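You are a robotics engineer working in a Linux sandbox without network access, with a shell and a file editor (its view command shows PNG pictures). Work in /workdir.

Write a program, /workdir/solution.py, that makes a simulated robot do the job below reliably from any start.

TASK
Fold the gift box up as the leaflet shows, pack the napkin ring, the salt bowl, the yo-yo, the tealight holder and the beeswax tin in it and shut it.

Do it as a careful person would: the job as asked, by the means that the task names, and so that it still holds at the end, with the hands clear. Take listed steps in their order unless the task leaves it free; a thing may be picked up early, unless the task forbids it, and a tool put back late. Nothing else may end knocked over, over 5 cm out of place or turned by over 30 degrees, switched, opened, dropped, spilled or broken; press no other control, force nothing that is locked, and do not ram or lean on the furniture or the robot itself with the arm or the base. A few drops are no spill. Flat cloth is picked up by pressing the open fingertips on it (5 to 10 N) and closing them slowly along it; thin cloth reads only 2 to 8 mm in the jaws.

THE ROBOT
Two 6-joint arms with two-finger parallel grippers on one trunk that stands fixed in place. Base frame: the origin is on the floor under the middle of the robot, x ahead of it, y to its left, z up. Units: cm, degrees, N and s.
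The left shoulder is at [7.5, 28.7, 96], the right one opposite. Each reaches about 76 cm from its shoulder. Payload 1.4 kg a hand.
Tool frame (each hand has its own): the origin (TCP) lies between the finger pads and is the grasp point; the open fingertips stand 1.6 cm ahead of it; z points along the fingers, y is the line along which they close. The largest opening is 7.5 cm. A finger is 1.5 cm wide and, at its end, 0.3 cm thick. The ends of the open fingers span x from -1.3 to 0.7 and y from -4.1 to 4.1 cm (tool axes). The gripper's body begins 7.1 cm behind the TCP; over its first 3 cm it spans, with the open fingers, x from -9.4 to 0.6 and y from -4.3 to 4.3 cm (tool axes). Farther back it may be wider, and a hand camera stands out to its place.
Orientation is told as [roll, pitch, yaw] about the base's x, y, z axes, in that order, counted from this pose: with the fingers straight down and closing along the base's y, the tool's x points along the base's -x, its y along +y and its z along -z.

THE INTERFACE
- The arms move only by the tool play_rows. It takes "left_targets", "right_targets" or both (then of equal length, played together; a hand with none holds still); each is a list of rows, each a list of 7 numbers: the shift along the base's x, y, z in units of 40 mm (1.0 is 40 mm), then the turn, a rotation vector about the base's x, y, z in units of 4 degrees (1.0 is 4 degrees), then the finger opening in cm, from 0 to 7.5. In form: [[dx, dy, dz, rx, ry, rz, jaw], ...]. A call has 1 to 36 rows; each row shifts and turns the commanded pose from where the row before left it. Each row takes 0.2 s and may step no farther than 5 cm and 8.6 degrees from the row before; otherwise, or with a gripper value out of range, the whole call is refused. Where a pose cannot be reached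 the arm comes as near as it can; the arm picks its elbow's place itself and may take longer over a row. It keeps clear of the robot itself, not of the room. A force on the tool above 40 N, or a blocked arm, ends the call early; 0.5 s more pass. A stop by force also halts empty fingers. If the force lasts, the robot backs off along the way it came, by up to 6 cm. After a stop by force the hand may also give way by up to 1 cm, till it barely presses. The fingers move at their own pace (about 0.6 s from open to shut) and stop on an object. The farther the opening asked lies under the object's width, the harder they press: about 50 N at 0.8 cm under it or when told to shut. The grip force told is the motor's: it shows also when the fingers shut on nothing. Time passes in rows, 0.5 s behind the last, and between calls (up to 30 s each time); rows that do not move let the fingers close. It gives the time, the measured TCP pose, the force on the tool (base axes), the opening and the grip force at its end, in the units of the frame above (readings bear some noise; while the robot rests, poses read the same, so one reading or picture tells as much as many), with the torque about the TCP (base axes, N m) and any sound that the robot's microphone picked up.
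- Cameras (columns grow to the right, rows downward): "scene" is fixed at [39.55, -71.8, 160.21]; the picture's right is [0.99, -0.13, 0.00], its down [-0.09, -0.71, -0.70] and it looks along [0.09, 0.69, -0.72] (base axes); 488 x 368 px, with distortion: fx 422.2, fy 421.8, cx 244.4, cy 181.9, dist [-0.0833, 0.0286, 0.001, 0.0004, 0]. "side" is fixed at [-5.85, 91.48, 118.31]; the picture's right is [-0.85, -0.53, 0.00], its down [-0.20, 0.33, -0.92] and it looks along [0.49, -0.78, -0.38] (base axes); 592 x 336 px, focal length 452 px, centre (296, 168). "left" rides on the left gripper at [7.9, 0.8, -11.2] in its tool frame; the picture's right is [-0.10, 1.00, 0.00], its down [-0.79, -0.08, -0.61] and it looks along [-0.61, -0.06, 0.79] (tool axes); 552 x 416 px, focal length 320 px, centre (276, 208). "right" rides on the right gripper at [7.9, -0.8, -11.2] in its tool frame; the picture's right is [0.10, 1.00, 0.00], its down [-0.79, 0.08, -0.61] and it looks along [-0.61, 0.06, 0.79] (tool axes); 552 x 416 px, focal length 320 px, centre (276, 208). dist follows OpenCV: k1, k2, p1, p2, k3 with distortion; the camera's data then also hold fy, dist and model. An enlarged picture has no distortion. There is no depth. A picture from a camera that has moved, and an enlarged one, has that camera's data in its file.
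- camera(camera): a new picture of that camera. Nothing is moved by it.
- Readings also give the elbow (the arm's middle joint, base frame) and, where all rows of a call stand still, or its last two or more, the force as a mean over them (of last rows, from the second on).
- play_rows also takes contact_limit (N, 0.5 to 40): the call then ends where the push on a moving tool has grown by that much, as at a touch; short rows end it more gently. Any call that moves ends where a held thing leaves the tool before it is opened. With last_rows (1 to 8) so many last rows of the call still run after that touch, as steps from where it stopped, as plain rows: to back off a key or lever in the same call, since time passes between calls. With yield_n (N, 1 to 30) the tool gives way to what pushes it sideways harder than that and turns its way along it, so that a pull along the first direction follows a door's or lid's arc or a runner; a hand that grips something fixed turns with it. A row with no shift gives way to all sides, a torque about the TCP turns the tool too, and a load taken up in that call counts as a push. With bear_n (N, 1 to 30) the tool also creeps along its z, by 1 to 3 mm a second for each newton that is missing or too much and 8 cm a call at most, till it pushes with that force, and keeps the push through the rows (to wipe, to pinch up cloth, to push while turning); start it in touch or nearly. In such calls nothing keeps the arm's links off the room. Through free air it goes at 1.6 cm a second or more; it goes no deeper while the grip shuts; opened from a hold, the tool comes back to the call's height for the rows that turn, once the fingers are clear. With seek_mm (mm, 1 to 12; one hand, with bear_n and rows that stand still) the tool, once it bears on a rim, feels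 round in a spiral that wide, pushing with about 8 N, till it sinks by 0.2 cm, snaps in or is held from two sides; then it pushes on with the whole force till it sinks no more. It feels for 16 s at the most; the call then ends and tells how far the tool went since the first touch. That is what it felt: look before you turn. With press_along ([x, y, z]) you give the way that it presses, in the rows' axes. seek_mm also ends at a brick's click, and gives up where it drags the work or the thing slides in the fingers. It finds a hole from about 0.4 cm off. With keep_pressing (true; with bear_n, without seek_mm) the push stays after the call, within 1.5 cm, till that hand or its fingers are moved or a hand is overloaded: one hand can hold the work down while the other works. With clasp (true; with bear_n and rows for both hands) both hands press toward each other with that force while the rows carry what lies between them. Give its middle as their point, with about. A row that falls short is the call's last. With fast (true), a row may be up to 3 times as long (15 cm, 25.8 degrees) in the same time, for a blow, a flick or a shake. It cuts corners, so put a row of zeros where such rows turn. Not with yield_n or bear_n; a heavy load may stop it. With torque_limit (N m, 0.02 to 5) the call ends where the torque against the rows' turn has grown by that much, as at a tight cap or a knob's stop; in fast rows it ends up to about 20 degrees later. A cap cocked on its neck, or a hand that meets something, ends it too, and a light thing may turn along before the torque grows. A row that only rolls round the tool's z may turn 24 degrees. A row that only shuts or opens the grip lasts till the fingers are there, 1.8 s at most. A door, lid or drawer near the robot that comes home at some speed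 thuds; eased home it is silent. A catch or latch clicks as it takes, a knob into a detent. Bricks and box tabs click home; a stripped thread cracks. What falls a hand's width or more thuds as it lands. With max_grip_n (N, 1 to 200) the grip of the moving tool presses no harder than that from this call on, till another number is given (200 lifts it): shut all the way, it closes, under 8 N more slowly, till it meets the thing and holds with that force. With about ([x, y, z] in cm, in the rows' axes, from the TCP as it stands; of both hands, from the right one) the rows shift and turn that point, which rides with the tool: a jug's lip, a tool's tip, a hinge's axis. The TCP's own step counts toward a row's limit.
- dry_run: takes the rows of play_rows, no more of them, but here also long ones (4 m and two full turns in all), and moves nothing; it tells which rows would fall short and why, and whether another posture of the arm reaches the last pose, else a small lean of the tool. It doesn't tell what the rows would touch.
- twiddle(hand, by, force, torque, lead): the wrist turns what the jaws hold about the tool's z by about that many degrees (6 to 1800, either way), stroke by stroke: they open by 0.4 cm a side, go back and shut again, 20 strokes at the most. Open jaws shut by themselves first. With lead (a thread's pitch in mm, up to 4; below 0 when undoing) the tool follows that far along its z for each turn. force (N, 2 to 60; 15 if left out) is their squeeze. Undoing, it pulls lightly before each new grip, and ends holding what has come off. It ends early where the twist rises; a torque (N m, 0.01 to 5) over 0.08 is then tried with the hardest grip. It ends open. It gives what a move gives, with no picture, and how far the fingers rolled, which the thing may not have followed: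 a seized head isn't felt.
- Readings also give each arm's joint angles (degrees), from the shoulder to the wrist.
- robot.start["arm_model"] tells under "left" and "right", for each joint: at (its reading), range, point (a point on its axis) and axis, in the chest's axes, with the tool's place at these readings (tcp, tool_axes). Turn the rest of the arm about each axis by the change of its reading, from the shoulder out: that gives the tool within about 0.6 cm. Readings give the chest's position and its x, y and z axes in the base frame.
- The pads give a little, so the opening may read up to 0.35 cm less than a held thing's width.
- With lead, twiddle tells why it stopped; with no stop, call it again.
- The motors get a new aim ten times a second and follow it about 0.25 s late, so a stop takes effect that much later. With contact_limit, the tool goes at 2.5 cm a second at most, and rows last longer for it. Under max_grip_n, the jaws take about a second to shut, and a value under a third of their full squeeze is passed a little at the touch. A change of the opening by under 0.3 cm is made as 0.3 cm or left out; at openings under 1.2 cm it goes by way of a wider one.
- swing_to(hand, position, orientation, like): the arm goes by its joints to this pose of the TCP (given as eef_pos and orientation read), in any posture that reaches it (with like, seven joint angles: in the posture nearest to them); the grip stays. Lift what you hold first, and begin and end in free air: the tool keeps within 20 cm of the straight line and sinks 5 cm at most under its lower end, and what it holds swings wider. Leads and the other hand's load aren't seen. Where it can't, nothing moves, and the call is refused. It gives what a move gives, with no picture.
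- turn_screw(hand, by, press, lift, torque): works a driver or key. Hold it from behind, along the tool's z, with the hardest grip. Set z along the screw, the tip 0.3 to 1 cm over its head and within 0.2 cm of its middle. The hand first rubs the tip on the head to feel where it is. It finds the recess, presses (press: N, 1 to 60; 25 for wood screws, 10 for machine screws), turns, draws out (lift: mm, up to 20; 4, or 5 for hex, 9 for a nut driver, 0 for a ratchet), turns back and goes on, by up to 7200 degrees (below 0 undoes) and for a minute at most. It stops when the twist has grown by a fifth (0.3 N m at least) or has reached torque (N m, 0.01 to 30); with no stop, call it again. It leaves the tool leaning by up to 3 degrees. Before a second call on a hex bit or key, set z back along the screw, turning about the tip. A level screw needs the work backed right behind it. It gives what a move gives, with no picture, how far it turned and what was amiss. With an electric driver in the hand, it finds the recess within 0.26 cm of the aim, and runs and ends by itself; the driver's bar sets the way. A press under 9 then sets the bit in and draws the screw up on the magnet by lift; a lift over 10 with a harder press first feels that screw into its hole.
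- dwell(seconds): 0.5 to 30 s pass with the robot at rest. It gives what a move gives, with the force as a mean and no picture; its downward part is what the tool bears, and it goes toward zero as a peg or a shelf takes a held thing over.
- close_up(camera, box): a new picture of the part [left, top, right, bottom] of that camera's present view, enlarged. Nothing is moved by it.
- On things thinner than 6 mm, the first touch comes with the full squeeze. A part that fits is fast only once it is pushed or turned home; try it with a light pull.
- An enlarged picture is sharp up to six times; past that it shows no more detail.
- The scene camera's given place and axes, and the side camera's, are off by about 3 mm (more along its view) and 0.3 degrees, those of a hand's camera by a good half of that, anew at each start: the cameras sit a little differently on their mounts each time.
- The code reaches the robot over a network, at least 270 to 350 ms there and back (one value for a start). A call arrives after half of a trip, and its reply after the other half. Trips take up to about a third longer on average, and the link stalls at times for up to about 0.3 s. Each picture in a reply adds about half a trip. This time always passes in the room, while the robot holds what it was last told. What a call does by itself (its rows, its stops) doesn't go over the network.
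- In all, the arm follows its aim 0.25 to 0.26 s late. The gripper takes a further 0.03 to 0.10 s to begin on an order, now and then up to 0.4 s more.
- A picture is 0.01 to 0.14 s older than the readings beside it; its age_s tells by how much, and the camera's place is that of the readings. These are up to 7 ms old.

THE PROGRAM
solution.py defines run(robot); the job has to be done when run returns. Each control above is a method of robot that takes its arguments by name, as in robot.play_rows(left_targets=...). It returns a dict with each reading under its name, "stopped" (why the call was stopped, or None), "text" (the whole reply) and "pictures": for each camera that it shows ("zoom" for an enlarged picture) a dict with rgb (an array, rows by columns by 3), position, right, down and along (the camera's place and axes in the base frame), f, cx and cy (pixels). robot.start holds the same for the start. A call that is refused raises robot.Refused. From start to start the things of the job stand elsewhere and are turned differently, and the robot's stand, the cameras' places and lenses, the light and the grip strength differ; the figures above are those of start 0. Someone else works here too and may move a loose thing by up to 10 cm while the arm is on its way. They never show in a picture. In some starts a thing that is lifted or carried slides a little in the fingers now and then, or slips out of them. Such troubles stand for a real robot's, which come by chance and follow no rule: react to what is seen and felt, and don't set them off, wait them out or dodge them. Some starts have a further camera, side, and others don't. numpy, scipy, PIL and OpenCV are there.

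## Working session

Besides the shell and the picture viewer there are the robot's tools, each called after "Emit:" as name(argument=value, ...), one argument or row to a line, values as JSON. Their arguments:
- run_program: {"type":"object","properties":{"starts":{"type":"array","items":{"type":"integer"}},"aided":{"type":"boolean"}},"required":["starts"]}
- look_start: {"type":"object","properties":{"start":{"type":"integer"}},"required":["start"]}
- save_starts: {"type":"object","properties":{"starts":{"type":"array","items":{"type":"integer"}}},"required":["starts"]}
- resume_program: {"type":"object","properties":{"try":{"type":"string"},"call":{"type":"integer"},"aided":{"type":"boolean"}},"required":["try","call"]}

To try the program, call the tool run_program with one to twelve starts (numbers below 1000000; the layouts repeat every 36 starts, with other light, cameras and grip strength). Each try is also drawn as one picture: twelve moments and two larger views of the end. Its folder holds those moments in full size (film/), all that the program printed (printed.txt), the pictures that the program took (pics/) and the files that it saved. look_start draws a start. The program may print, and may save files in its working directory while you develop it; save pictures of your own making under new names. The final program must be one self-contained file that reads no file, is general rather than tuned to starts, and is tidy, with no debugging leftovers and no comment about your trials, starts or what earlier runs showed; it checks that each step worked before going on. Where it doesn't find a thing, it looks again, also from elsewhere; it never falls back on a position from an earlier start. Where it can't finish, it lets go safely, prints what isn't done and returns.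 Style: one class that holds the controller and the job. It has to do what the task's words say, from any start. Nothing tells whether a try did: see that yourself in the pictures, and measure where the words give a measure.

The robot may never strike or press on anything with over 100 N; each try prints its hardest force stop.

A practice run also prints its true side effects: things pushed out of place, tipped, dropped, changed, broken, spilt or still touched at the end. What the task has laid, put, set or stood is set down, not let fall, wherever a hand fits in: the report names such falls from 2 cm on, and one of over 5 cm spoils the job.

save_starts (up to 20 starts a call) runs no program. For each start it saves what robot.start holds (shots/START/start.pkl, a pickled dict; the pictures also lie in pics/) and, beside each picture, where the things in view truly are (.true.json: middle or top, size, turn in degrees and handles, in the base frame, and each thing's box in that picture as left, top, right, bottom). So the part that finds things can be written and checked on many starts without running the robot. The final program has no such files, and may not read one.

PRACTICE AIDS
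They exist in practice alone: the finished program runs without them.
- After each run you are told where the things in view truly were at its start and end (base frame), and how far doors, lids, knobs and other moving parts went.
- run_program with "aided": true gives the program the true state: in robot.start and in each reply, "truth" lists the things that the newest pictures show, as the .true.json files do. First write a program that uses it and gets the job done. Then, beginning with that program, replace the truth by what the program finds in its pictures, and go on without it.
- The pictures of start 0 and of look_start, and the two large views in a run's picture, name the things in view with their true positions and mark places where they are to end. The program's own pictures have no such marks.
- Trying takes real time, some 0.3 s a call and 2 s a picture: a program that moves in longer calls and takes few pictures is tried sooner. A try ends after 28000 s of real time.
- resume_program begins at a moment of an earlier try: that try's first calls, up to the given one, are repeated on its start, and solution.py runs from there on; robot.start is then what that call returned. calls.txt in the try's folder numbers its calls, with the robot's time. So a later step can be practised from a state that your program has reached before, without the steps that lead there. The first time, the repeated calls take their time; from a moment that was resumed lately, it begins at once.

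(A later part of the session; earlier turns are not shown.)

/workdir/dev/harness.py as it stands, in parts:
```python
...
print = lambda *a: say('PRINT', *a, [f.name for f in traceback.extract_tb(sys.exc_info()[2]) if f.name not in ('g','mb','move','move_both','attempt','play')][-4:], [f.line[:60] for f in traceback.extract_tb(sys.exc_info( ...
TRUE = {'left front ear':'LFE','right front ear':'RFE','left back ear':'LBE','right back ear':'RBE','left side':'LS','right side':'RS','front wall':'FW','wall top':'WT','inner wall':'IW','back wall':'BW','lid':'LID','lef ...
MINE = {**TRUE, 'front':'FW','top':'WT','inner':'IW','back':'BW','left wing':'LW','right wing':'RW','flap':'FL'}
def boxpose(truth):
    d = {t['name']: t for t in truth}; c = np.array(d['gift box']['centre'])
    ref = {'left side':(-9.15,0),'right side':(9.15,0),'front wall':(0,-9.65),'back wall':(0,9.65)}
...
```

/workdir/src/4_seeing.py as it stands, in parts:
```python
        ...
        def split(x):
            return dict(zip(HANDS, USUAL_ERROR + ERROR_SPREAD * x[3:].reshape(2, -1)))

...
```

```bash
cd /workdir; cat src/2_pictures.py; cat mk2.py lg.sh mockall.sh
```

```text
# ---------------------------------------------------------------------------------- pictures
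# A view is a dict: rgb, the camera's pose and lens, clear (pixels that no arm hides) and card
# (how card-like each pixel is, 0 to 1).

CELL = 0.5                                   # the table is mapped on a grid of this pitch
GRID = np.stack(np.meshgrid(np.arange(0, 95, CELL), np.arange(-65, 95, CELL), indexing='ij'), -1)
ON_TABLE = (3, 3, 0.2, 0.4, 0.4, 8)          # how far the pose of a box that lies flat may be off
HAND_LENS = dict(rgb=np.zeros((416, 552)), f=320, centre=(276, 208))


def pixels(view, points):
    """Where points, given in the camera's own axes, lie in its picture."""
    return points[..., :2] / np.maximum(points[..., 2:], 1) * view['f'] + view['centre']


def sample(image, uv):
    return cv2.remap(image, uv.astype(np.float32), None, cv2.INTER_LINEAR)


def from_above(view, image, height=0.0):
    """An image laid onto the grid at this height over the table, and which cells it shows."""
    points = apply(inv(view['pose']), np.insert(GRID, 2, TABLE + height, -1))
    uv = pixels(view, points)
    shown = (sample(view['clear'], uv) > 0.99) & (points[..., 2] > 1)
    return sample(image.astype(np.float32), uv), shown


def draw(view, solids):
    """The silhouette of convex solids, each given by its corners in the camera's axes."""
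    mask = np.zeros(view['rgb'].shape[:2], np.uint8)
    for corners in solids:
        hull = cv2.convexHull(np.round(pixels(view, corners) * 16).astype(np.int32))
        cv2.fillConvexPoly(mask, hull, 1, cv2.LINE_8, 4)
    return mask


def draw_box(view, poses):
    corners = apply((inv(view['pose']) @ poses)[CORNER_PANEL], CORNERS)
    return draw(view, [corners[CORNER_PANEL == k] for k in range(len(PANELS))])


def grown(mask, radius):
    disc = cv2.getStructuringElement(cv2.MORPH_ELLIPSE, (2 * radius + 1,) * 2)
    return cv2.dilate(mask.astype(np.uint8), disc) > 0


def climb(score, x, steps, scales):
    """Pattern search: step each parameter up and down, ever more finely, while the score grows."""
    best = score(x)
    for scale in scales:
        better = True
        while better:
            better = False
            for i, way in itertools.product(np.flatnonzero(steps), (1, -1)):
                trial = x.copy()
                trial[i] += way * scale * steps[i]
                value = score(trial)
                if value > best:
                    best, x, better = value, trial, True
    return x


def match_outline(view, poses, reach):
    """Looks across the model's outline for the card's true edge, up to reach pixels away.

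    Gives the edge points for which one was found (panel, place on the panel, normal in the picture,
    place found in the picture) and the panels of all that were looked for.
    """
    to_camera = (inv(view['pose']) @ poses)[EDGE_PANEL]
    low, high = EDGES[:, :3], EDGES[:, :3] + (0, 0, THICKNESS)
    uv_low, uv_high, ahead = (pixels(view, apply(to_camera, p))
                              for p in (low, high, low + 0.01 * EDGES[:, 3:]))
    normal = unit(ahead - uv_low) @ ((0, 1), (-1, 0))
    normal = np.vstack([normal, -normal])
    both = np.tile(np.arange(len(EDGES)), 2)
    upper = ((uv_high - uv_low)[both] * normal).sum(1, keepdims=True) > 0
    local, uv = np.where(upper, high[both], low[both]), np.where(upper, uv_high[both], uv_low[both])

    def across(image, steps):
        return sample(image, uv[:, None] + np.asarray(steps)[:, None] * normal[:, None])

    covered = across(draw_box(view, poses).astype(np.float32), (-3, 2, 4, 7))
    outer = ((covered[:, 0] > 0.5) & (covered[:, 1:].max(1) < 0.3)
             & (across(view['clear'], (-reach - 2, 0, reach + 2)).min(1) > 0.99))
    steps = np.arange(-reach - 2.5, reach + 2.6, 0.5)
    colour, card = across(view['rgb'], steps), across(view['card'], steps)
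    slope = norm(colour[:, 2:-6] - colour[:, 6:-2])
    fall, steps = card[:, :-8] - card[:, 8:], steps[4:-4]
    k = 1 + np.argmax((slope * fall * (1 - 0.4 * abs(steps) / reach))[:, 1:-1], 1)
    rows = np.arange(len(k))
    a, b, c = (slope[rows, k + i] for i in (-1, 0, 1))
    shift = steps[k] + 0.5 * np.clip(0.5 * (a - c) / np.minimum(a - 2 * b + c, -1e-6), -1, 1)
    found = outer & (fall[rows, k] > 0.3)
    panels = EDGE_PANEL[both]
    return [v[found] for v in (panels, local, normal, uv + shift[:, None] * normal)], panels[outer]


def fit_box(views, box, folds, spread, free=()):
    """Fits the box's pose and the free folds to the card seen in the views.

    spread tells how far the pose may be off (shifts and turns); free maps a fold to its possible
    range. Gives the pose and its weights, the folds, the share of the outline that fits, and the
    panels whose outline doesn't.
    """
    free = dict(free)
    start = np.r_[np.zeros(6), [folds.get(name, 0) for name in free]]
    spread = np.r_[spread, np.full(len(free), 30)]
    steps = np.r_[1, 1, 0, 0, 0, 2.5, np.full(len(free), 5)]
    bounds = np.transpose([(-np.inf, np.inf)] * 6 + list(free.values())) + [[-7], [7]]
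    weights = [(view['card'] - 0.5) * view['clear'] for view in views]

    def model(x):
        return box @ nudge(x) @ panel_poses({**folds, **dict(zip(free, x[6:]))})

    def cover(x):
        poses = model(x)
        inside = sum(w[draw_box(view, poses) > 0].sum() for view, w in zip(views, weights))
        return inside - 10 * np.sum(((x - start) / spread) ** 2)

    def misfit(x, matches, reach):
        poses, gaps = model(x), []
        for view, (panel, local, normal, uv) in zip(views, matches):
            points = apply((inv(view['pose']) @ poses)[panel], local)
            gaps.append(((pixels(view, points) - uv) * normal).sum(1))
        gaps = np.concatenate(gaps) * 4 / reach
        return reach * np.r_[np.sign(gaps) * np.sqrt(np.log1p(gaps**2)) / 4, (x - start) / spread]

    def refine(x):
        x = np.clip(x, bounds[0] + 1, bounds[1] - 1)
        for reach in (10, 6, 3, 2):
            matches, sought = zip(*(match_outline(view, model(x), reach) for view in views))
            result = least_squares(misfit, x, bounds=bounds, x_scale='jac', max_nfev=15, args=(matches, reach))
            x = result.x
        fitting = np.concatenate([match[0] for match in matches])[abs(result.fun[:-len(x)]) < 1.2]
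        fitting, sought = (np.bincount(v, minlength=len(PANELS)) for v in (fitting, np.concatenate(sought)))
        return SimpleNamespace(
            box=box @ nudge(x), folds=dict(zip(free, x[6:])), cover=cover(x),
            share=fitting.sum() / max(sought.sum(), 60),
            weight=np.linalg.cholesky((result.jac.T @ result.jac)[:6, :6] / max(fitting.sum(), 100)).T,
            amiss=[name for name, k in INDEX.items() if k and sought[k] > 3 * fitting[k] + 9])

    # A panel can throw nearly the same silhouette at two angles, so the runners-up are refined too.
    best, rivals = climb(cover, start, steps * (np.arange(len(start)) < 6), (2, 1, 0.5)), []
    for i, (least, most) in enumerate(free.values(), 6):
        trials = np.array([np.r_[best[:i], angle, best[i + 1:]] for angle in np.arange(least, most + 1, 5)])
        scores = np.array([cover(x) for x in trials])
        best, *others = sorted(trials[scores == ndimage.maximum_filter(scores, 3)], key=cover, reverse=True)
        rivals += others[:1]
    fits = [refine(climb(cover, x, steps, (1, 0.5, 0.25))) for x in (best, *rivals)]
    if max(fit.share for fit in fits) < 0.85:
        fits.append(refine(np.r_[start[:6], best[6:]]))
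    return max(fits, key=lambda fit: fit.share + fit.cover / 9000)


def table_and_card(view):
    """The colours of the table and of the card, from a view that shows both."""
    colours, shown = from_above(view, view['rgb'])
    colours = colours[shown & (abs(GRID - (45, 12)) < (15, 43)).all(-1)]
    if len(colours) < 500:
        return None
    table = np.median(colours[colours[:, 0] <= np.percentile(colours[:, 0], 15)], 0)
    warmth = colours[:, 0] - colours[:, 2] * table[0] / table[2]
    card = np.median(colours[warmth >= np.percentile(warmth, 90)], 0)
    for _ in range(3):
        darker = norm(colours - table) < norm(colours - card)
        if darker.all() or not darker.any():
            return None
        table, card = np.median(colours[darker], 0), np.median(colours[~darker], 0)
    return (table, card) if card[0] - card[2] * table[0] / table[2] > 15 else None


def search_box(views, folds, yaws):
    """The place on the table, and the one of these turns, at which the box's plan best matches the card in the views."""
    plans = [from_above(view, view['card'] - 0.5, THICKNESS) for view in views]
    evidence = sum(card * shown for card, shown in plans) / np.maximum(sum(s for _, s in plans), 1)
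    evidence = np.pad(cv2.blur(evidence.astype(np.float32), (3, 3))[::2, ::2], 42)
    corners, found = apply(panel_poses(folds)[CORNER_PANEL], CORNERS), []
    for yaw in yaws:
        cells = np.round(((corners @ rz(yaw).T)[:, 1::-1] / (2 * CELL) + 42) * 16).astype(np.int32)
        plan = np.zeros((85, 85), np.uint8)
        for k in range(len(PANELS)):
            cv2.fillConvexPoly(plan, cv2.convexHull(cells[CORNER_PANEL == k]), 1, cv2.LINE_8, 4)
        pattern = (2.0 * plan - grown(plan, 4)).astype(np.float32)
        _, score, _, (j, i) = cv2.minMaxLoc(cv2.matchTemplate(evidence, pattern, cv2.TM_CCORR))
        found.append((score, *GRID[2 * i, 2 * j], yaw))
    return on_table(*max(found)[1:])


def not_table(view):
    """For each pixel, 0 to 1: how surely it is warmer or brighter than the table."""
    brightness = (view['rgb'][..., 0] - view['table'][0]) / (view['tan'][0] - view['table'][0])
    return np.maximum(view['card'], np.clip(4 * brightness - 2.1, 0, 1))


def near_edge(views, ignored):
    """The x at which the table begins: it is bluer than the floor beside it."""
    steps = []
    for view, mask in zip(views, ignored):
        plan, shown = from_above({**view, 'clear': view['clear'] * ~mask}, np.log(view['rgb'] + 1))
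        tint = np.where(shown, plan[..., 1] - plan[..., 2], np.nan)
        steps.append(np.roll(tint, 2, 0) - np.roll(tint, -2, 0))
    steps, xs = np.clip(np.hstack(steps), -0.08, 0.08), GRID[:, 0, 0]
    contrast = np.nansum(steps, 1) / (np.isfinite(steps).sum(1) + 20) * (abs(xs - 28) < 15)
    return xs[np.argmax(ndimage.gaussian_filter(contrast, 1))]


def spot_things(view, ignored):
    """The places and looks of gift-sized things that stand on the table, outside ignored pixels."""
    things, shown = from_above(view, not_table(view) * ~ignored, 1.4)
    colours = from_above(view, view['rgb'], 1.4)[0]
    things = (things > 0.5) & shown
    green = np.diff(np.log((colours + 1) / view['table']), 2)[..., 0] < -0.2
    gaps = ndimage.label(~things)[0]
    depth = CELL * ndimage.distance_transform_edt(things | (np.bincount(gaps.ravel())[gaps] < 50))
    depth = ndimage.gaussian_filter(depth, 0.8) * (abs(GRID - (46, 5)) < (32, 60)).all(-1)
    found = []
    for i, j in np.argwhere((depth == ndimage.maximum_filter(depth, 11)) & (abs(depth - 2.4) < 1)):
        away = norm(GRID - GRID[i, j])
        around = (abs(away - 5) < 0.7) & shown
        if shown[away < 2.4].all() and shown[away < 3.6].mean() > 0.85 and around.any() and (things | green)[around].mean() < 0.35:
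            colour = np.log(colours[things & (away < 2.6)].mean(0) / view['table'])
            area = np.sum(things & (away < 4.2)) * CELL**2
            found.append((GRID[i, j], np.r_[-np.diff(colour), colour[1], area]))
    return found


def fit_gift(view, ignored, name, near):
    """The pose of a gift that stands near this place, from its silhouette."""
    weight = (not_table(view) - 0.5) * view['clear'] * ~ignored

    def cover(x):
        return weight[draw(view, [apply(inv(view['pose']) @ on_table(*x), GIFTS[name]['hull'])]) > 0].sum()

    square = 'square' in GIFTS[name]
    x = max((np.r_[near, yaw] for yaw in range(0, 90, 10 if square else 90)), key=cover)
    return on_table(*climb(cover, x, np.array((1, 1, 12 * square)), (0.5, 0.2, 0.07)))



def fit_rim(view, box, name, gifts):
    """The pose of a gift on the box's floor, from its rim; None if none shows.

    It is sought away from the other gifts, and a fainter rim will do where it is taken to be.
    """
    square, span = 'square' in GIFTS[name], np.arange(-7, 7.1, 0.25)
    x, y, yaw = np.array(list(itertools.product(span, span, range(0, 90, 10 if square else 90)))).T
    places = box @ pose(rz(yaw), np.stack([x, y, np.full_like(x, THICKNESS)], -1))
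    rim = turned((1, 0))
    rim = rim / abs(rim).max(1, keepdims=True) if square else rim
    to_camera = (inv(view['pose']) @ places)[:, None]
    inner, outer = (sample(np.log(view['rgb'] + 10), pixels(view, apply(to_camera, rim * radius + (0, 0, 1.6))))
                    for radius in GIFTS[name]['width'] / 2 + np.array((-0.2, 0.25)))
    score = np.percentile(norm(inner - outer), (15, 30, 45), axis=1).mean(0) / (0.65 if square else 0.31)
    for other, place in gifts.items():
        away = norm(places[:, :3, 3] - place[:3, 3])
        score += 0.45 * (away < 1) if other == name else -9 * (away < 3.5)
    return places[np.argmax(score)] if score.max() > 1 else None
"""mk2.py EXPERIMENT [RUN CALL]: builds solution.py from src/, the harness and an experiment; 'final' builds the real one."""
import sys,glob,pickle,zlib,base64
src=''.join(open(f).read() for f in sorted(glob.glob('/workdir/src/[1-9]*.py')))
if sys.argv[1]!='final':
    st=''
    if len(sys.argv)>2:
        f=glob.glob('/workdir/runs/%s/state_%s.pkl'%(sys.argv[2],sys.argv[3]))[0]; st=base64.b64encode(zlib.compress(pickle.dumps(pickle.load(open(f,'rb'))[0]))).decode(); src+='\nSTATE_FILE=%r\n'%f
    src+='\nSTATE=%r\n'%st+open('/workdir/dev/harness.py').read()+open('/workdir/dev/%s.py'%sys.argv[1]).read()
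open('/workdir/solution.py','w').write(src); compile(src,'solution.py','exec')
#!/bin/bash
# lg.sh [regex] [lines]: logs of all starts of the last run
cd /workdir; n=$(ls runs | tail -1 | cut -c1-3); for d in runs/${R:-$n}_*${S}; do echo "## $d $(tail -1 $d/calls.txt | cut -c1-30)"; grep -E "${1:-.}" $d/log.txt | cut -c1-${W:-200} | tail -${2:-60}; done; date +%H:%M
#!/bin/bash
# mockall.sh starts...: runs the mock on a snapshot of solution.py; output in /tmp/mock/out_N.txt
cp /workdir/solution.py /tmp/mock/snap.py; export SRC=/tmp/mock/snap.py G='TIGHT|rror|mock|PRINT|GAVE' OMP_NUM_THREADS=1 OPENBLAS_NUM_THREADS=1
echo "$@" | tr ' ' '\n' | xargs -P 2 -I{} sh -c 'python3 /workdir/mock2.py {} > /tmp/mock/out_{}.txt 2>&1; rm -f /tmp/mock/{}/view*'
for n in "$@"; do uniq /tmp/mock/out_$n.txt | cut -c1-${W:-170} | tail -${T:-6}; done
```

```bash
cd /workdir; cat dev/harness.py dev/g2.py; cat dev/sub.py; cat dev/load.py
```

```text
import pickle, time, traceback, base64, zlib
np.set_printoptions(precision=2, suppress=True, linewidth=250)
LOG = open('log.txt', 'w')
import builtins
def say(*a): builtins.print(*a, file=LOG, flush=True)
import sys
print = lambda *a: say('PRINT', *a, [f.name for f in traceback.extract_tb(sys.exc_info()[2]) if f.name not in ('g','mb','move','move_both','attempt','play')][-4:], [f.line[:60] for f in traceback.extract_tb(sys.exc_info()[2]) if 'self.move(' in f.line or 'self.travel(' in f.line][:1])
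TRUE = {'left front ear':'LFE','right front ear':'RFE','left back ear':'LBE','right back ear':'RBE','left side':'LS','right side':'RS','front wall':'FW','wall top':'WT','inner wall':'IW','back wall':'BW','lid':'LID','left lid wing':'LW','right lid wing':'RW','lid flap':'FL'}
MINE = {**TRUE, 'front':'FW','top':'WT','inner':'IW','back':'BW','left wing':'LW','right wing':'RW','flap':'FL'}
def boxpose(truth):
    d = {t['name']: t for t in truth}; c = np.array(d['gift box']['centre'])
    ref = {'left side':(-9.15,0),'right side':(9.15,0),'front wall':(0,-9.65),'back wall':(0,9.65)}
    A = [(0,0)]; B = [c[:2]]
    for k, v in ref.items():
        if 'gift box '+k in d: A.append(v); B.append(d['gift box '+k]['pivot'][:2])
    A = np.array(A)@[1,1j]; B = np.array(B)@[1,1j]
    y = np.angle(np.sum((B-B.mean())*np.conj(A-A.mean()))) if len(A) > 2 else np.radians(d['gift box']['yaw']); o = B.mean()-A.mean()*np.exp(1j*y)
    return on_table(o.real, o.imag, np.degrees(y))
class Spy:
    def __init__(s, robot): s.r = robot; s.start = robot.start; s.Refused = robot.Refused; s.n = 0; s.true = {}; s.ang = {}; s.last = robot.start; s.note()
    def note(s):
        s.fresh = set()
        for t in s.last.get('truth') or []:
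            s.true[t['name']] = t
            if 'now' in t and t['name'][9:] in TRUE: s.ang[TRUE[t['name'][9:]]] = t['now']; s.fresh.add(TRUE[t['name'][9:]])
    def __getattr__(s, a):
        def call(**k):
            s.n += 1; r = s.last = getattr(s.r, a)(**k); s.note()
            if a == 'swing_to': say('   > resync', k['hand'])
            for l in r.get('text', '').splitlines():
                if not l.startswith(('left_','right_','time_s','chest','truth','left joints','right joints','stops so far','taken')) and 'of its own' not in l: say('   >', s.n, l[:130])
            return r
        return call
class Dev(GiftBoxJob):
    def __init__(s, robot):
        super().__init__(Spy(robot))
        if STATE:
            d = pickle.loads(zlib.decompress(base64.b64decode(STATE))); s.robot.n = d.pop('calls'); s.edge = 26.0; s.__dict__.update(d)
    def save(s, tag):
        d = {k: v for k, v in s.__dict__.items() if k not in ('robot', 'reply') and not callable(v)}
        pickle.dump(({**d, 'calls': s.robot.n}, {k: v for k, v in s.reply.items() if k != 'pictures'}), open(f'state_{s.robot.n}.pkl', 'wb'))
        say('==', tag, 'call', s.robot.n, 't', round(s.reply['time_s']), 'cpu', round(time.process_time()))
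    def make_view(s, camera, picture):
        v = super().make_view(camera, picture)
        pickle.dump({**{k: x for k, x in v.items() if k not in ('rgb', 'card')}, 'raw': cv2.imencode('.png', picture['rgb'])[1], 'clear': np.packbits(v['clear'] > 0), 'box': s.box, 'folds': dict(s.folds), 'gifts': dict(s.gifts), 'truth': s.robot.last.get('truth')}, open(f'view_{s.robot.n:03d}.pkl', 'wb'))
        return v
    def solve_errors(s, *a):
        s.mis = super().solve_errors(*a); return s.mis
    def measure(s, view, box, free):
        s.cam = view['camera'][0]; return super().measure(view, box, free)
    def view_of(s, *a, **k):
        SHARE[0] = ''; return super().view_of(*a, **k)
    def believe(s, fit, enough):
        ok = super().believe(fit, enough); free = fit.folds
        say(' look', s.robot.n, s.cam, SHARE[0][:-1][-40:], '(%.1f,%.1f,%.0f)' % (*s.box[:2, 3], yaw_of(s.box)), s.boxerr(), ' '.join('%s=%.0f/%.0f' % (MINE[n], s.folds.get(n, 0), s.robot.ang.get(MINE[n], np.nan)) for n in free))
        return ok
    def boxerr(s):
        try: e = offset(inv(boxpose(s.robot.last['truth']))@s.box); return 'err%.1f,%.1f,%.1f' % (e[0], e[1], e[5])
        except Exception: return ''
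    def gifterr(s):
        return ' '.join('%s:%.1f,%.1f' % (n[:4], *(p[:2, 3]-s.robot.true[n]['centre'][:2])) + (',%.0f' % ((yaw_of(p)-s.robot.true[n]['yaw']+45) % 90-45) if n[0] == 't' else '') for n, p in s.gifts.items() if n in s.robot.true)
    def state(s, tag='', *hs, only=None):
        out = []; Fi = inv(s.frame)
        for h in hs:
            M = s.place_of(h); k = s.aim[h]
            out.append(f"{h[0]}{apply(Fi@M, s.tip_point(k['tip'], s.opening(h))).round(1)} dR{(Fi[:3,:3]@to_vector(M[:3,:3]@k['pose'][:3,:3].T)).round().astype(int)} w{s.opening(h)} g{s.reply[h+'_gripper_force']:.0f} F{(Fi[:3,:3]@s.reply[h+'_contact_force']).round().astype(int)}")
        say(tag, s.boxerr(), ' '.join('%s=%.0f' % (k, a) for k, a in sorted(s.robot.ang.items()) if abs(a) > 1.5 and k in s.robot.fresh and (not only or k in only)), *out)
def traced(s,name,only,part=slice(-4,None),watch=True):
    f=getattr(s,name)
    def g(*a,**k):
        m=s.move_both; tr=[]
        def mb(paths,**o):
            m(paths,**o); h=list(paths)[0]; tr.append('/'.join('%.0f'%s.robot.ang[n] if n in s.robot.fresh else '?' for n in only(*a))+'w%.1f'%s.opening(h)+'F%.0f'%norm(np.array(s.reply[h+'_contact_force'])))
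        if watch: s.move_both=mb
        try: return f(*a,**k)
        finally:
            s.__dict__.pop('move_both',None); say(name,*[x for x in a if np.size(x)==1],*k.values(),' '.join(tr[part]))
    g.__name__=name
    setattr(s,name,g)
SHARE = ['']
_fit_box = fit_box
def fit_box(*a, **k):
    r = _fit_box(*a, **k); SHARE[0] += '%.2f%s ' % (r.share, ''.join('!' + MINE.get(n, n) for n in r.amiss)); return r
def run(robot):
    try: experiment(robot)
    except Exception as e: say('Error', repr(e)[:150], [(f.name, f.lineno) for f in traceback.extract_tb(e.__traceback__)][2:][-7:])
def zoom(s,tag,at=(0,-8,4),r=14):
    for cam in ('scene',):
        p=s.robot.start['pictures'].get(cam) or s.robot.camera(camera=cam)['pictures'][cam]
        M=pose(axes(p['along'],p['down']),p['position']); c=apply(inv(M)@s.box,at); u,v=c[:2]/c[2]*p['f']+(p['cx'],p['cy']); k=r*p['f']/c[2]
        z=s.robot.close_up(camera=cam,box=[int(u-k),int(v-k*.7),int(u+k),int(v+k*.7)])['pictures']['zoom']; cv2.imwrite(f'z_{tag}.png',z['rgb'][...,::-1])
    for cam in HANDS: cv2.imwrite(f'z_{tag}_{cam}.png',s.robot.camera(camera=cam)['pictures'][cam]['rgb'][...,::-1])
def fine(s,only,pics=()):
    m=s.move_both; n=[0]
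    def mb(paths,**o):
        h=list(paths)[0]; keys=paths[h]
        for i in range(len(keys)):
            m({h:keys[i:i+1]},**{k:v for k,v in o.items() if k!='hold' or i==len(keys)-1}); n[0]+=1
            s.state(' k%d'%n[0],h,only=only)
            if n[0] in pics: zoom(s,'%02d'%n[0])
    s.move_both=mb
_check = GiftBoxJob.check_packing
def check_packing(s):
    ok = _check(s); say(' packed', ok, *['%s(%.1f,%.1f)' % (n[:4], *s.in_box(n)) for n in s.gifts]); return ok
Dev.check_packing = check_packing
def experiment(robot):
    s=Dev(robot); done=getattr(s,'stepno',None) or {2:3,3:4,4:6,5:10,6:11,7:12,8:14,9:15,10:16,11:17}.get(getattr(s,'done',0),0)
    side=lambda g,*a:['LS' if g<0 else 'RS']; fw=lambda *a:['FW','WT','IW']
    traced(s,'stroke',side,slice(-2,None)); traced(s,'crease_side',side,slice(-5,-3)); traced(s,'slide_box',lambda *a:['LS','RS'],slice(1,2)); traced(s,'draw_nearer',lambda:[],slice(0))
    traced(s,'fold_ear',lambda g,e:['LR'[g>0]+'FB'[e>0]+'E','LR'[g>0]+'S'],slice(5,7)); traced(s,'raise_front',fw,slice(-3,None)); traced(s,'roll_front',fw); traced(s,'sink_tabs',fw); traced(s,'fold_back',lambda:['BW'],slice(-4,-1))
    traced(s,'fold_wing',lambda g:['LR'[g>0]+'W'],slice(-5,-2)); traced(s,'fold_flap',lambda:['FL'],slice(-4,-2)); traced(s,'crease_lid',lambda:['BW','LID'],slice(-4,-2)); traced(s,'shut',lambda:['BW','LID','FL'],slice(-6,None))
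    traced(s,'transfer',lambda *a:[],slice(-4,-1))
    for s.stepno,st in list(enumerate(s.steps(),1))[done:]:
        if not s.attempt(*st): say('GAVE UP',st[0]); return
        if s.stepno==1: say('cal',len(s.mis),s.mis.max().round(1),s.boxerr(),'edge',s.edge)
        if s.stepno in (2,17): say('gifts',s.gifterr(),'depth',s.depth())
        s.save(st[0])
    say('DONE',' '.join('%s=%.0f'%x for x in s.robot.ang.items()))
def sub(p,a,b):
    p='/workdir/src/'+[f for f in __import__('os').listdir('/workdir/src') if f.startswith(str(p))][0] if isinstance(p,int) else p
    s=open(p).read(); assert s.count(a)>=1,(p,a); open(p,'w').write(s.replace(a,b))
def redef(n,name,text):
    """replaces a method or function"""
    import re,glob
    p=glob.glob(f'/workdir/src/{n}_*.py')[0]; s=open(p).read()
    m=re.search(r'^( *)def %s\(.*?(?=^\1(?:def |@|# ---|[A-Za-z])|^[A-Za-z#]|\Z)'%name,s,re.S|re.M) if False else None
    L=s.split('\n'); i=next(k for k,l in enumerate(L) if l.lstrip().startswith(f'def {name}(')); ind=len(L[i])-len(L[i].lstrip()); j=i+1
    while j<len(L) and (not L[j].strip() or len(L[j])-len(L[j].lstrip())>ind): j+=1
    while not L[j-1].strip(): j-=1
    open(p,'w').write('\n'.join(L[:i]+(text.strip('\n').split('\n') if text else [])+L[j+(not text):]))
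import pickle,json,glob,time,sys
exec(''.join(open(f).read() for f in sorted(glob.glob('/workdir/src/[1-8]*.py'))))
np.set_printoptions(precision=2,suppress=True,linewidth=200)
class Saved:
    Refused=KeyError
    def __init__(s,n): s.start=pickle.load(open(f'/workdir/shots/{n%36}/start.pkl','rb'))
    def camera(s,camera): return s.start
def truth(n): return {t['name']:t for f in glob.glob(f'/workdir/shots/{n%36}/pics/*.true.json') for t in json.load(open(f))['things']}
def show(ims,cols):
    ims=[np.clip(i,0,255).astype(np.uint8) for i in ims]; ims+=[ims[0]*0]*(-len(ims)%cols)
    cv2.imwrite('/workdir/pics/m.png',np.vstack([np.hstack(ims[i:i+cols]) for i in range(0,len(ims),cols)])[...,::-1])
NAMES=('napkin ring','salt bowl','yo-yo','tealight holder','beeswax tin')

_h=open('/workdir/dev/harness.py').read(); exec(_h[_h.index('TRUE ='):_h.index('class Spy')])
def loadview(f):
    v=pickle.load(open(f,'rb')); raw=cv2.imdecode(v['raw'],1); v['raw']=raw; v['rgb']=cv2.GaussianBlur(raw.astype(np.float32),(0,0),0.7)
    v['clear']=np.unpackbits(v['clear'])[:raw.shape[0]*raw.shape[1]].reshape(raw.shape[:2]).astype(np.float32)
    if 'tan' in v:
        w=np.array((1,0,-v['table'][0]/v['table'][2]),np.float32); v['card']=np.clip(2.5*(v['rgb']@w)/(v['tan']@w)-0.4,0,1)
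    return v
def views(run,*ns): return [loadview(f) for f in sorted(glob.glob(f'/workdir/runs/{run}/view_*.pkl')) if not ns or int(f[-7:-4]) in ns]
def job(run,call,n=0):
    d,r=pickle.load(open(glob.glob(f'/workdir/runs/{run}/state_{call}.pkl')[0],'rb')); s=GiftBoxJob(Saved(n)); s.__dict__.update(d); s.reply=r; return s
def mjob(n,call):
    d,r=pickle.load(open(f'/tmp/mock/{n}/state_{call}.pkl','rb')); s=GiftBoxJob(Saved(n)); s.__dict__.update(d); s.reply=r; return s
```

```bash
cd /workdir; for s in 9 11; do echo "## $s"; awk '/raise_sides/{f=1} /crease_side/{exit} f' runs/104_start$s/log.txt | cut -c1-190 | head -70; done
```

```text
## 9
PRINT Trouble in raising the sides: stopped in row 5 (left hand): the arm was blocked (hand on something outside) ['raise_sides', 'stroke'] ["self.move(hand, Key(R=beside['R']), Key(width=sp
 look 226 l 1.00 (41.0,18.5,1) err1.0,0.3,0.5 
 look 230 l 1.00 (40.7,18.3,0) err0.6,0.2,0.1 LS=32/30
 look 234 l 1.00 (40.9,18.5,1) err0.9,0.3,0.6 RS=1/0
   > 237 stopped in row 5 (left hand): the arm was blocked (hand on something outside); the commanded pose is now the measured one
stroke -1 left -1 3 30 11 30w7.5F1 30w7.5F24
PRINT Trouble in raising the sides: stopped in row 5 (left hand): the arm was blocked (hand on something outside) ['raise_sides', 'stroke'] ["self.move(hand, Key(R=beside['R']), Key(width=sp
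 look 241 l 1.00 (40.7,18.4,1) err0.9,0.3,0.2 
 look 245 l 0.99 (40.5,18.3,0) err0.7,0.2,-0.0 LS=32/30
 look 249 l 1.00 (40.7,18.4,1) err0.9,0.3,0.4 RS=1/0
   > 253 stopped in row 5 (left hand): the arm was blocked (hand on something outside); the commanded pose is now the measured one
stroke -1 left 1 0 30 11 30w7.4F1 30w7.4F23
PRINT Trouble in raising the sides: stopped in row 5 (left hand): the arm was blocked (hand on something outside) ['raise_sides', 'stroke'] ["self.move(hand, Key(R=beside['R']), Key(width=sp
 look 257 l 1.00 (40.7,18.5,0) err0.9,0.3,0.1 
 look 261 l 1.00 (40.7,18.6,1) err1.0,0.4,0.4 LS=32/30
 look 265 l 0.99 (40.8,18.7,1) err1.0,0.5,0.4 RS=0/0
 look 274 l 1.00 (42.2,18.7,3) err0.8,0.3,0.2 LS=33/31
stroke -1 left 1 0 30 11 31w0.0F2 31w0.0F2
 look 283 l 1.00 (42.6,18.8,3) err0.7,0.3,0.3 LS=64/62
stroke -1 left -1 3 30 11 62w0.1F1 62w0.1F2
 look 292 l 1.00 (43.6,18.7,4) err1.0,0.4,0.4 RS=1/0
stroke 1 left 1 0 30 14 0w0.0F1 0w0.0F1
 look 301 l 1.00 (44.1,18.7,4) err0.9,0.4,0.3 RS=1/0
stroke 1 left 1 0 30 18 0w0.0F1 0w0.0F1
 look 310 l 1.00 (44.7,18.6,5) err0.9,0.3,0.1 RS=2/1
stroke 1 left 1 0 30 11 1w0.1F0 1w0.1F1
 look 319 l 1.00 (45.2,18.6,5) err1.0,0.3,0.4 RS=3/1
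stroke 1 left 1 0 30 14 1w0.0F2 1w0.0F2
 look 328 l 1.00 (45.4,18.6,5) err0.9,0.3,0.3 RS=10/8
stroke 1 left 1 0 30 18 8w0.0F0 8w0.0F2
 look 337 l 1.00 (45.3,18.6,5) err0.9,0.4,0.4 RS=11/9
stroke 1 left 1 0 46 11 9w0.0F1 9w0.0F1
 look 346 l 1.00 (44.6,18.6,4) err0.9,0.3,0.5 RS=11/9
stroke 1 left 1 0 46 14 9w0.0F1 9w0.0F1
 look 355 l 1.00 (44.1,18.5,4) err0.9,0.3,0.5 RS=13/11
stroke 1 left 1 0 46 18 11w0.0F0 11w0.0F1
 look 364 l 1.00 (43.5,18.5,4) err0.9,0.3,0.4 RS=13/11
stroke 1 left 1 0 46 11 11w0.0F1 11w0.0F0
 look 373 l 1.00 (42.9,18.4,3) err0.9,0.3,0.5 RS=14/12
stroke 1 left 1 0 46 11 12w0.0F1 12w0.0F1
 look 382 l 1.00 (42.4,18.4,3) err0.9,0.4,0.2 RS=13/11
stroke 1 left 1 0 46 11 11w0.1F2 11w0.1F1
 look 391 l 1.00 (41.7,18.3,3) err0.8,0.3,0.4 RS=12/11
stroke 1 left 1 0 46 11 11w0.0F1 11w0.0F1
 look 400 l 1.00 (41.1,18.2,3) err0.8,0.3,0.4 RS=14/13
stroke 1 left 1 0 46 11 13w0.0F1 13w0.0F1
 look 409 l 1.00 (40.6,18.2,3) err0.9,0.3,0.4 RS=13/12
stroke 1 left 1 0 46 11 12w0.0F1 12w0.0F1
 look 418 l 1.00 (40.0,18.1,2) err0.9,0.3,0.2 RS=14/13
stroke 1 left 1 0 46 11 13w0.0F1 13w0.0F1
 look 427 l 1.00 (39.4,18.2,2) err1.0,0.3,0.6 RS=13/12
stroke 1 left 1 0 46 11 12w0.0F1 12w0.0F1
 look 436 l 1.00 (38.9,18.1,2) err0.9,0.3,0.4 RS=16/14
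stroke 1 left 1 0 46 11 14w0.0F0 14w0.0F1
   > 440 stopped in row 6 (left hand): the force on the tool passed its limit at 40 N (the readings are from after the stop); the commanded
stroke 1 left 1 0 46 11 14w7.4F23 14w6.1F18
PRINT Trouble in raising the sides: stopped in row 6 (left hand): the force on the tool passed its limit at 40 N (the readings are from after the stop) ['raise_sides', 'stroke'] ['self.move(
 look 444 l 1.00 (38.6,18.1,2) err0.9,0.2,0.0 
 look 448 l 0.97 (38.5,18.0,2) err0.8,0.2,-0.2 LS=60/60
 look 452 l 1.00 (38.6,18.1,2) err0.8,0.3,0.2 RS=16/14
 look 461 l 1.00 (37.7,18.0,2) err0.8,0.3,0.3 RS=11/10
stroke 1 left 1 0 46 11 10w0.0F2 10w0.0F0
 look 470 l 1.00 (37.2,18.0,1) err0.8,0.4,0.3 RS=8/10
stroke 1 left 1 0 46 14 10w0.0F1 10w0.0F1
 look 479 l 1.00 (36.8,17.9,1) err0.9,0.3,0.4 RS=34/30
stroke 1 left 1 0 46 18 30w0.0F0 30w0.0F2
   > 483 stopped in row 7 (left hand): the force on the tool passed its limit at 40 N (the readings are from after the stop); the commanded
stroke 1 left 1 0 46 11 30w7.4F24 31w5.9F19
PRINT Trouble in raising the sides: stopped in row 7 (left hand): the force on the tool passed its limit at 40 N (the readings are from after the stop) ['raise_sides', 'stroke'] ['self.move(
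   > resync left
## 11
PRINT Trouble in raising the sides: stopped in row 10 (left hand): the force on the tool passed its limit at 40 N (the readings are from after the stop) ['raise_sides', 'stroke'] ['self.move
 look 184 l 1.00 (39.2,20.5,0) err-0.0,-0.1,0.1 
 look 188 l 0.99 (39.2,20.4,0) err-0.1,-0.2,-0.1 LS=-1/0
 look 192 l 1.00 (39.2,20.5,1) err-0.1,-0.1,0.2 RS=33/31
 look 201 l 1.00 (38.2,20.6,-0) err-0.1,-0.1,0.2 RS=50/47
stroke 1 left 1 0 46 11 47w0.0F1 47w0.0F1
 look 210 l 1.00 (38.3,20.6,-0) err-0.1,-0.2,0.3 RS=79/77
stroke 1 left 1 0 46 11 77w0.0F1 77w0.0F1
 look 219 l 1.00 (38.1,20.7,-0) err0.0,-0.0,0.2 LS=-1/0
stroke -1 left 1 0 30 14 0w0.1F1 0w0.1F1
 look 228 l 0.99 (37.7,20.5,-1) err-0.1,-0.1,0.2 LS=-1/0
stroke -1 left 1 0 30 18 0w0.0F0 0w0.0F2
 look 237 l 0.98 (38.0,20.6,-0) err0.0,-0.1,0.3 LS=16/14
stroke -1 left 1 0 30 11 14w0.0F1 14w0.0F1
   > 241 stopped in row 14 (left hand): the force on the tool passed its limit at 40 N (the readings are from after the stop); the commande
stroke -1 left 1 0 30 11 14w7.5F24 14w6.5F24
PRINT Trouble in raising the sides: stopped in row 14 (left hand): the force on the tool passed its limit at 40 N (the readings are from after the stop) ['raise_sides', 'stroke'] ['self.move
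 look 245 l 0.99 (39.3,20.4,1) err0.1,-0.3,0.2 
   > resync left
 look 250 l 1.00 (39.3,20.5,1) err0.1,-0.2,0.1 LS=29/27
 look 254 l 1.00 (39.2,20.6,1) err0.1,-0.1,0.4 RS=78/76
 look 263 l 1.00 (40.7,20.8,3) err0.0,-0.1,0.4 LS=37/34
stroke -1 left 1 0 30 11 34w0.0F1 34w0.0F1
   > 266 stopped in row 5 (left hand): the arm was blocked (hand on something outside); the commanded pose is now the measured one
stroke -1 left -1 0 30 11 34w7.5F1 34w7.5F23
PRINT Trouble in raising the sides: stopped in row 5 (left hand): the arm was blocked (hand on something outside) ['raise_sides', 'stroke'] ["self.move(hand, Key(R=beside['R']), Key(width=sp
 look 270 l 1.00 (40.5,20.8,2) err0.0,-0.1,0.1 
 look 274 l 1.00 (40.5,20.6,2) err-0.0,-0.2,-0.2 LS=37/34
 look 278 l 1.00 (40.5,20.7,2) err-0.0,-0.2,0.2 RS=78/76
   > 280 stopped in row 12 (left hand): the arm was blocked (hand on something outside); the commanded pose is now the measured one
stroke -1 left -1 0 30 11 34w7.5F1
PRINT Trouble in raising the sides: stopped in row 12 (left hand): the arm was blocked (hand on something outside) ['raise_sides', 'stroke', 'touch_down'] ['self.move(hand, Key(at=np.add(at,
   > resync left
 look 285 l 1.00 (40.5,20.6,2) err0.0,-0.2,-0.2 
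 look 289 l 1.00 (40.5,20.6,2) err-0.1,-0.2,-0.2 LS=37/34
 look 293 l 1.00 (40.4,20.7,2) err-0.1,-0.2,0.1 RS=78/76
   > 296 stopped in row 5 (left hand): the arm was blocked (hand on something outside); the commanded pose is now the measured one
stroke -1 left -1 0 30 11 34w7.5F1 34w7.5F25
PRINT Trouble in raising the sides: stopped in row 5 (left hand): the arm was blocked (hand on something outside) ['raise_sides', 'stroke'] ["self.move(hand, Key(R=beside['R']), Key(width=sp
 look 300 l 1.00 (40.1,20.6,2) err-0.0,-0.1,0.0 
 look 304 l 1.00 (40.1,20.5,2) err-0.0,-0.2,-0.2 LS=37/34
 look 308 l 1.00 (40.1,20.6,2) err-0.1,-0.1,0.1 RS=78/76
   > 310 stopped in row 12 (left hand): the arm was blocked (hand on something outside); the commanded pose is now the measured one
stroke -1 left -1 0 30 11 34w7.5F1
PRINT Trouble in raising the sides: stopped in row 12 (left hand): the arm was blocked (hand on something outside) ['raise_sides', 'stroke', 'touch_down'] ['self.move(hand, Key(at=np.add(at,
   > resync left
 look 315 l 1.00 (40.2,20.5,2) err0.0,-0.2,0.0 
 look 319 l 1.00 (40.1,20.5,2) err-0.0,-0.2,-0.0 LS=37/34
 look 323 l 1.00 (40.1,20.5,2) err-0.1,-0.2,0.3 RS=77/76
   > 326 stopped in row 5 (left hand): the arm was blocked (hand on something outside); the commanded pose is now the measured one
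stroke -1 left -1 0 30 11 34w7.5F1 34w7.5F23
PRINT Trouble in raising the sides: stopped in row 5 (left hand): the arm was blocked (hand on something outside) ['raise_sides', 'stroke'] ["self.move(hand, Key(R=beside['R']), Key(width=sp
 look 330 l 1.00 (39.9,20.6,2) err-0.0,-0.1,0.1 
 look 334 l 1.00 (39.9,20.4,2) err-0.0,-0.2,-0.1 LS=37/34
 look 338 l 1.00 (39.8,20.5,2) err-0.1,-0.1,0.2 RS=77/76
 look 348 l 1.00 (40.9,20.6,2) err0.1,-0.2,-0.0 LS=38/36
stroke -1 left 1 0 30 11 36w0.0F0 36w0.0F1
   > 351 stopped in row 12 (left hand): the arm was blocked (hand on something outside); the commanded pose is now the measured one
stroke -1 left -1 0 30 11 36w7.5F0
PRINT Trouble in raising the sides: stopped in row 12 (left hand): the arm was blocked (hand on something outside) ['raise_sides', 'stroke', 'touch_down'] ['self.move(hand, Key(at=np.add(at,
   > resync left
 look 356 l 1.00 (40.9,20.5,2) err0.0,-0.2,-0.2 
 look 360 l 1.00 (40.8,20.5,2) err-0.1,-0.2,-0.2 LS=39/36
 look 364 l 1.00 (40.8,20.6,3) err-0.1,-0.1,0.2 RS=77/75
 look 373 l 1.00 (41.4,20.9,3) err-0.0,-0.0,0.2 LS=66/64
stroke -1 left -1 0 30 11 64w0.0F2 64w0.0F1
== raising the sides call 373 t 1027 cpu 38
 look 380 l 1.00 (39.6,7.8,1) err0.1,-0.1,-0.1 LS=66/64
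slide_box 82/75w0.2F1
 look 392 l 1.00 (39.6,7.7,1) err-0.1,-0.2,-0.1 LS=83/83
```

```bash
cd /workdir; cat > dev/strokes.py <<'E'
import glob,re,sys
for d in sorted(sum((glob.glob(f'runs/{r}_*') for r in sys.argv[1:]),[])):
    out=[];x=''
    for l in open(d+'/log.txt'):
        if l.startswith('== raising'): break
        m=re.search(r'\((\d+\.\d),(-?\d+)',l)
        if l.startswith(' look') and m: x=m[1]
        if l.startswith('stroke'):
            p=l.split(); out.append(f"{'LR'[p[1]=='1']}{p[2][0]}{'+-'[p[3]!='1']}{p[4] if p[4]!='0' else ''}/{p[5]}/{p[6]}>{p[-1].split('w')[0]}")
        if l.startswith('slide_box'): out.append('SLIDE@'+x)
        if l.startswith('draw_nearer'): out.append('DRAW')
        if l.startswith('PRINT'): out.append('!'+('blk' if 'blocked' in l else 'F' if 'force' in l else 'body' if 'body' in l else l[30:60])+'@'+x)
    print(d[5:],x,' '.join(out))
E
python3 dev/strokes.py 094 104
```

```text
094_start10 50.4 Rl+-3/30/14>10 Rl+-3/46/18>30 Rl+-3/46/11>46 Rl+-3/46/11>78 Ll+6/30/11>3 Ll+3/30/14>18 Ll+3/30/11>28 Ll+6/30/11>35 Ll+6/30/11>63
094_start13 38.0 Rl-/30/14>8 Rl-/46/18>31 Rl-/46/11>47 Rl-/46/11>77 Ll+/30/11>3 Ll+/30/14>18 Ll+/38/11>18 !F@37.1 Ll+/38/11>68
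094_start2 37.9 Rl-/30/14>0 Rl-/30/18>6 Rl-/30/11>7 Rl-/46/14>26 Rl-/46/11>41 Rl-/46/11>76 Ll+/30/18>16 Ll+/38/11>31 SLIDE@37.5 Ll+-3/30/11>64
094_start20 37.7 Ll-/30/14>15 Ll-/30/11>16 !F@48.4 Ll-/30/11>30 Ll-/30/11>38 Ll-/30/11>64 SLIDE@38.6 Rl-/30/14>14 Rl-/46/11>33 Rl-/46/11>74
094_start21 40.8 Ll-3/30/14>3 Ll-/30/18>18 Ll-/30/11>29 Ll-6/30/11>65 SLIDE@38.4 Rl+/30/11>0 Rl+/30/14>0 Rl+/30/18>0 Rl+/30/11>0 Rl+/30/14>0 Rl+/30/18>0 Rl+/30/11>1 Rl+/30/14>15 Rl+/46/18>33 Rl+/46/11>77
094_start28 41.9 DRAW Rl+/30/14>2 Rl+/30/18>16 Rl+/46/11>33 Rl+/46/11>74 Ll-/30/11>3 Ll-/30/14>17 Ll-/30/11>17 !F@39.7 Ll-/30/11>35 Ll+/30/11>65
094_start34 38.0 Rl+/30/14>7 Rl+/46/18>30 Rl-/46/11>74 SLIDE@37.2 Ll+-6/30/11>5 Ll+-6/30/14>18 Ll+/38/11>36 Ll+/30/11>64
094_start35 41.6 Ll-/30/14>3 Ll-/30/18>17 Ll-/30/11>18 !F@47.4 Ll-/30/11>35 Ll-/30/11>64 SLIDE@43.3 Rl+/30/14>5 Rl+/46/18>25 Rl+/46/11>40 Rl+/46/11>76
104_start0 47.6 Rl-3/30/14>1 Rl-6/30/18>12 Rl-6/46/11>32 Rl-3/46/11>77 Ll+/30/14>2 Ll+/30/18>17 Ll+/30/11>26 Ll+/30/11>32 Ll+/30/11>65
104_start1 41.8 Rl+/30/14>5 Rl+/30/18>5 !F@41.4 Rl+/46/11>18 !F@40.4 Rl+/46/11>28 !F@39.3 Rl+/46/11>46 Rl+/46/11>76 Ll+/30/14>0 !ides: the left hand falls shor@36.9 Ll+/30/14>0 !ides: the left hand falls shor@36.6 Ll+-3/30/14>0 !ides: the left hand falls shor@36.3 Ll+-6/30/14>0 !ides: the left hand falls shor@36.2 SLIDE@37.6 Ll+-6/30/14>14 Ll+/46/11>22 Ll+/38/11>23 !F@38.2 Ll+6/38/11>39 Ll+/30/11>62
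104_start11 41.4 Rl+/30/14>8 Rl+/46/18>29 Rl+/46/11>29 !F@40.4 Rl+/46/11>47 Rl+/46/11>77 Ll+/30/14>0 Ll+/30/18>0 Ll+/30/11>14 Ll+/30/11>14 !F@38.0 Ll+/30/11>34 Ll-/30/11>34 !blk@40.7 Ll-/30/11>34 !blk@40.5 Ll-/30/11>34 !blk@40.4 Ll-/30/11>34 !blk@40.1 Ll-/30/11>34 !blk@40.1 Ll+/30/11>36 Ll-/30/11>36 !blk@40.9 Ll-/30/11>64
104_start12 46.8 Rl+-6/30/14>0 Rl+-6/30/18>11 Rl+-3/46/11>14 Rl+-3/46/11>16 Rl+-6/46/11>27 Rl+-6/46/11>41 Rl+-6/46/11>76 Ll+3/30/11>0 Ll+3/30/14>10 Ll+3/30/18>24 Ll+6/30/11>24 !F@43.9 Ll+6/30/11>31 !F@45.2 Ll+6/30/11>63
104_start13 39.0 Rl-/30/14>6 Rl-/46/18>30 Rl-/46/11>40 Rl-/46/11>78 Ll+/30/11>3 Ll+/30/14>17 Ll+/38/11>27 Ll+/38/11>36 Ll+/38/11>69
104_start2 41.4 Rl-/30/14>0 Rl-/30/18>8 Rl-/46/11>8 Rl-/46/14>15 Rl-/46/11>15 Rl-/46/11>16 Rl-/46/11>16 Rl-/46/11>16 Rl-/46/11>16 Rl-/46/11>17 Rl-/46/11>17 Rl-/46/11>17 Rl-/46/11>17 Rl-/46/11>18 Rl-/46/11>37 Rl-/46/11>74 SLIDE@37.4 Ll+-6/30/18>14 Ll+/38/11>19 Ll+-3/30/11>18 Ll+/30/11>27 Ll+/30/11>30 Ll+/30/11>62
104_start3 46.8 Rl--3/30/14>10 Rl--3/46/18>32 Rl--3/46/11>49 Rl--3/46/11>77 Ll+/30/11>4 Ll+/30/14>15 Ll+/30/11>26 Ll+/30/11>33 Ll+/30/11>36 Ll+/30/11>64
104_start34 38.8 Rl+/30/14>4 Rl-/30/18>17 Rl-/46/11>34 Rl-/46/11>76 SLIDE@37.4 Ll+-3/30/11>7 Ll+-3/38/14>24 Ll+/38/11>37 Ll+/30/11>62
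104_start4 46.0 Rl+/30/14>5 Rl+-3/30/18>13 Rl+-3/46/11>17 Rl+-3/46/11>18 !F@45.9 Rl+/46/11>20 !F@45.1 Rl+/46/11>40 Rl+/46/11>77 Ll-/30/14>15 Ll-/30/11>27 Ll-/30/11>33 Ll-/30/11>64
104_start6 47.4 Rl+-6/30/14>0 Rl+-6/30/18>10 Rl+-6/46/11>10 Rl+-6/46/14>11 Rl+-6/46/18>26 Rl+-6/46/11>44 Rl--6/46/11>77 Ll+6/30/11>0 Ll+6/30/14>8 Ll+3/30/18>22 Ll+6/30/11>29 Ll+6/30/11>29 !F@44.8 Ll+6/30/11>33 Ll+6/30/11>63
104_start8 38.0 Rl+/30/14>8 Rl+/46/18>28 Rl+/46/11>41 Rl+/46/11>77 SLIDE@37.5 Ll+-6/30/11>6 Ll+-6/30/14>21 Ll+/46/11>36 Ll+-3/38/11>71
104_start9 35.2 !blk@ Ll-/30/14>14 !blk@ Ll-/30/14>6 Ll-/30/18>19 Ll-/30/11>20 Ll-/30/11>30 DRAW Ll-3/30/11>29 !blk@41.1 Ll-3/30/11>30 !blk@40.9 Ll+/30/11>30 !blk@40.7 Ll+/30/11>31 Ll-3/30/11>62 Rl+/30/14>0 Rl+/30/18>0 Rl+/30/11>1 Rl+/30/14>1 Rl+/30/18>8 Rl+/46/11>9 Rl+/46/14>9 Rl+/46/18>11 Rl+/46/11>11 Rl+/46/11>12 Rl+/46/11>11 Rl+/46/11>11 Rl+/46/11>13 Rl+/46/11>12 Rl+/46/11>13 Rl+/46/11>12 Rl+/46/11>14 Rl+/46/11>14 !F@38.9 Rl+/46/11>10 Rl+/46/14>10 Rl+/46/18>30 Rl+/46/11>31 !F@36.8 Rl+/46/11>46 Rl+/46/11>76
```

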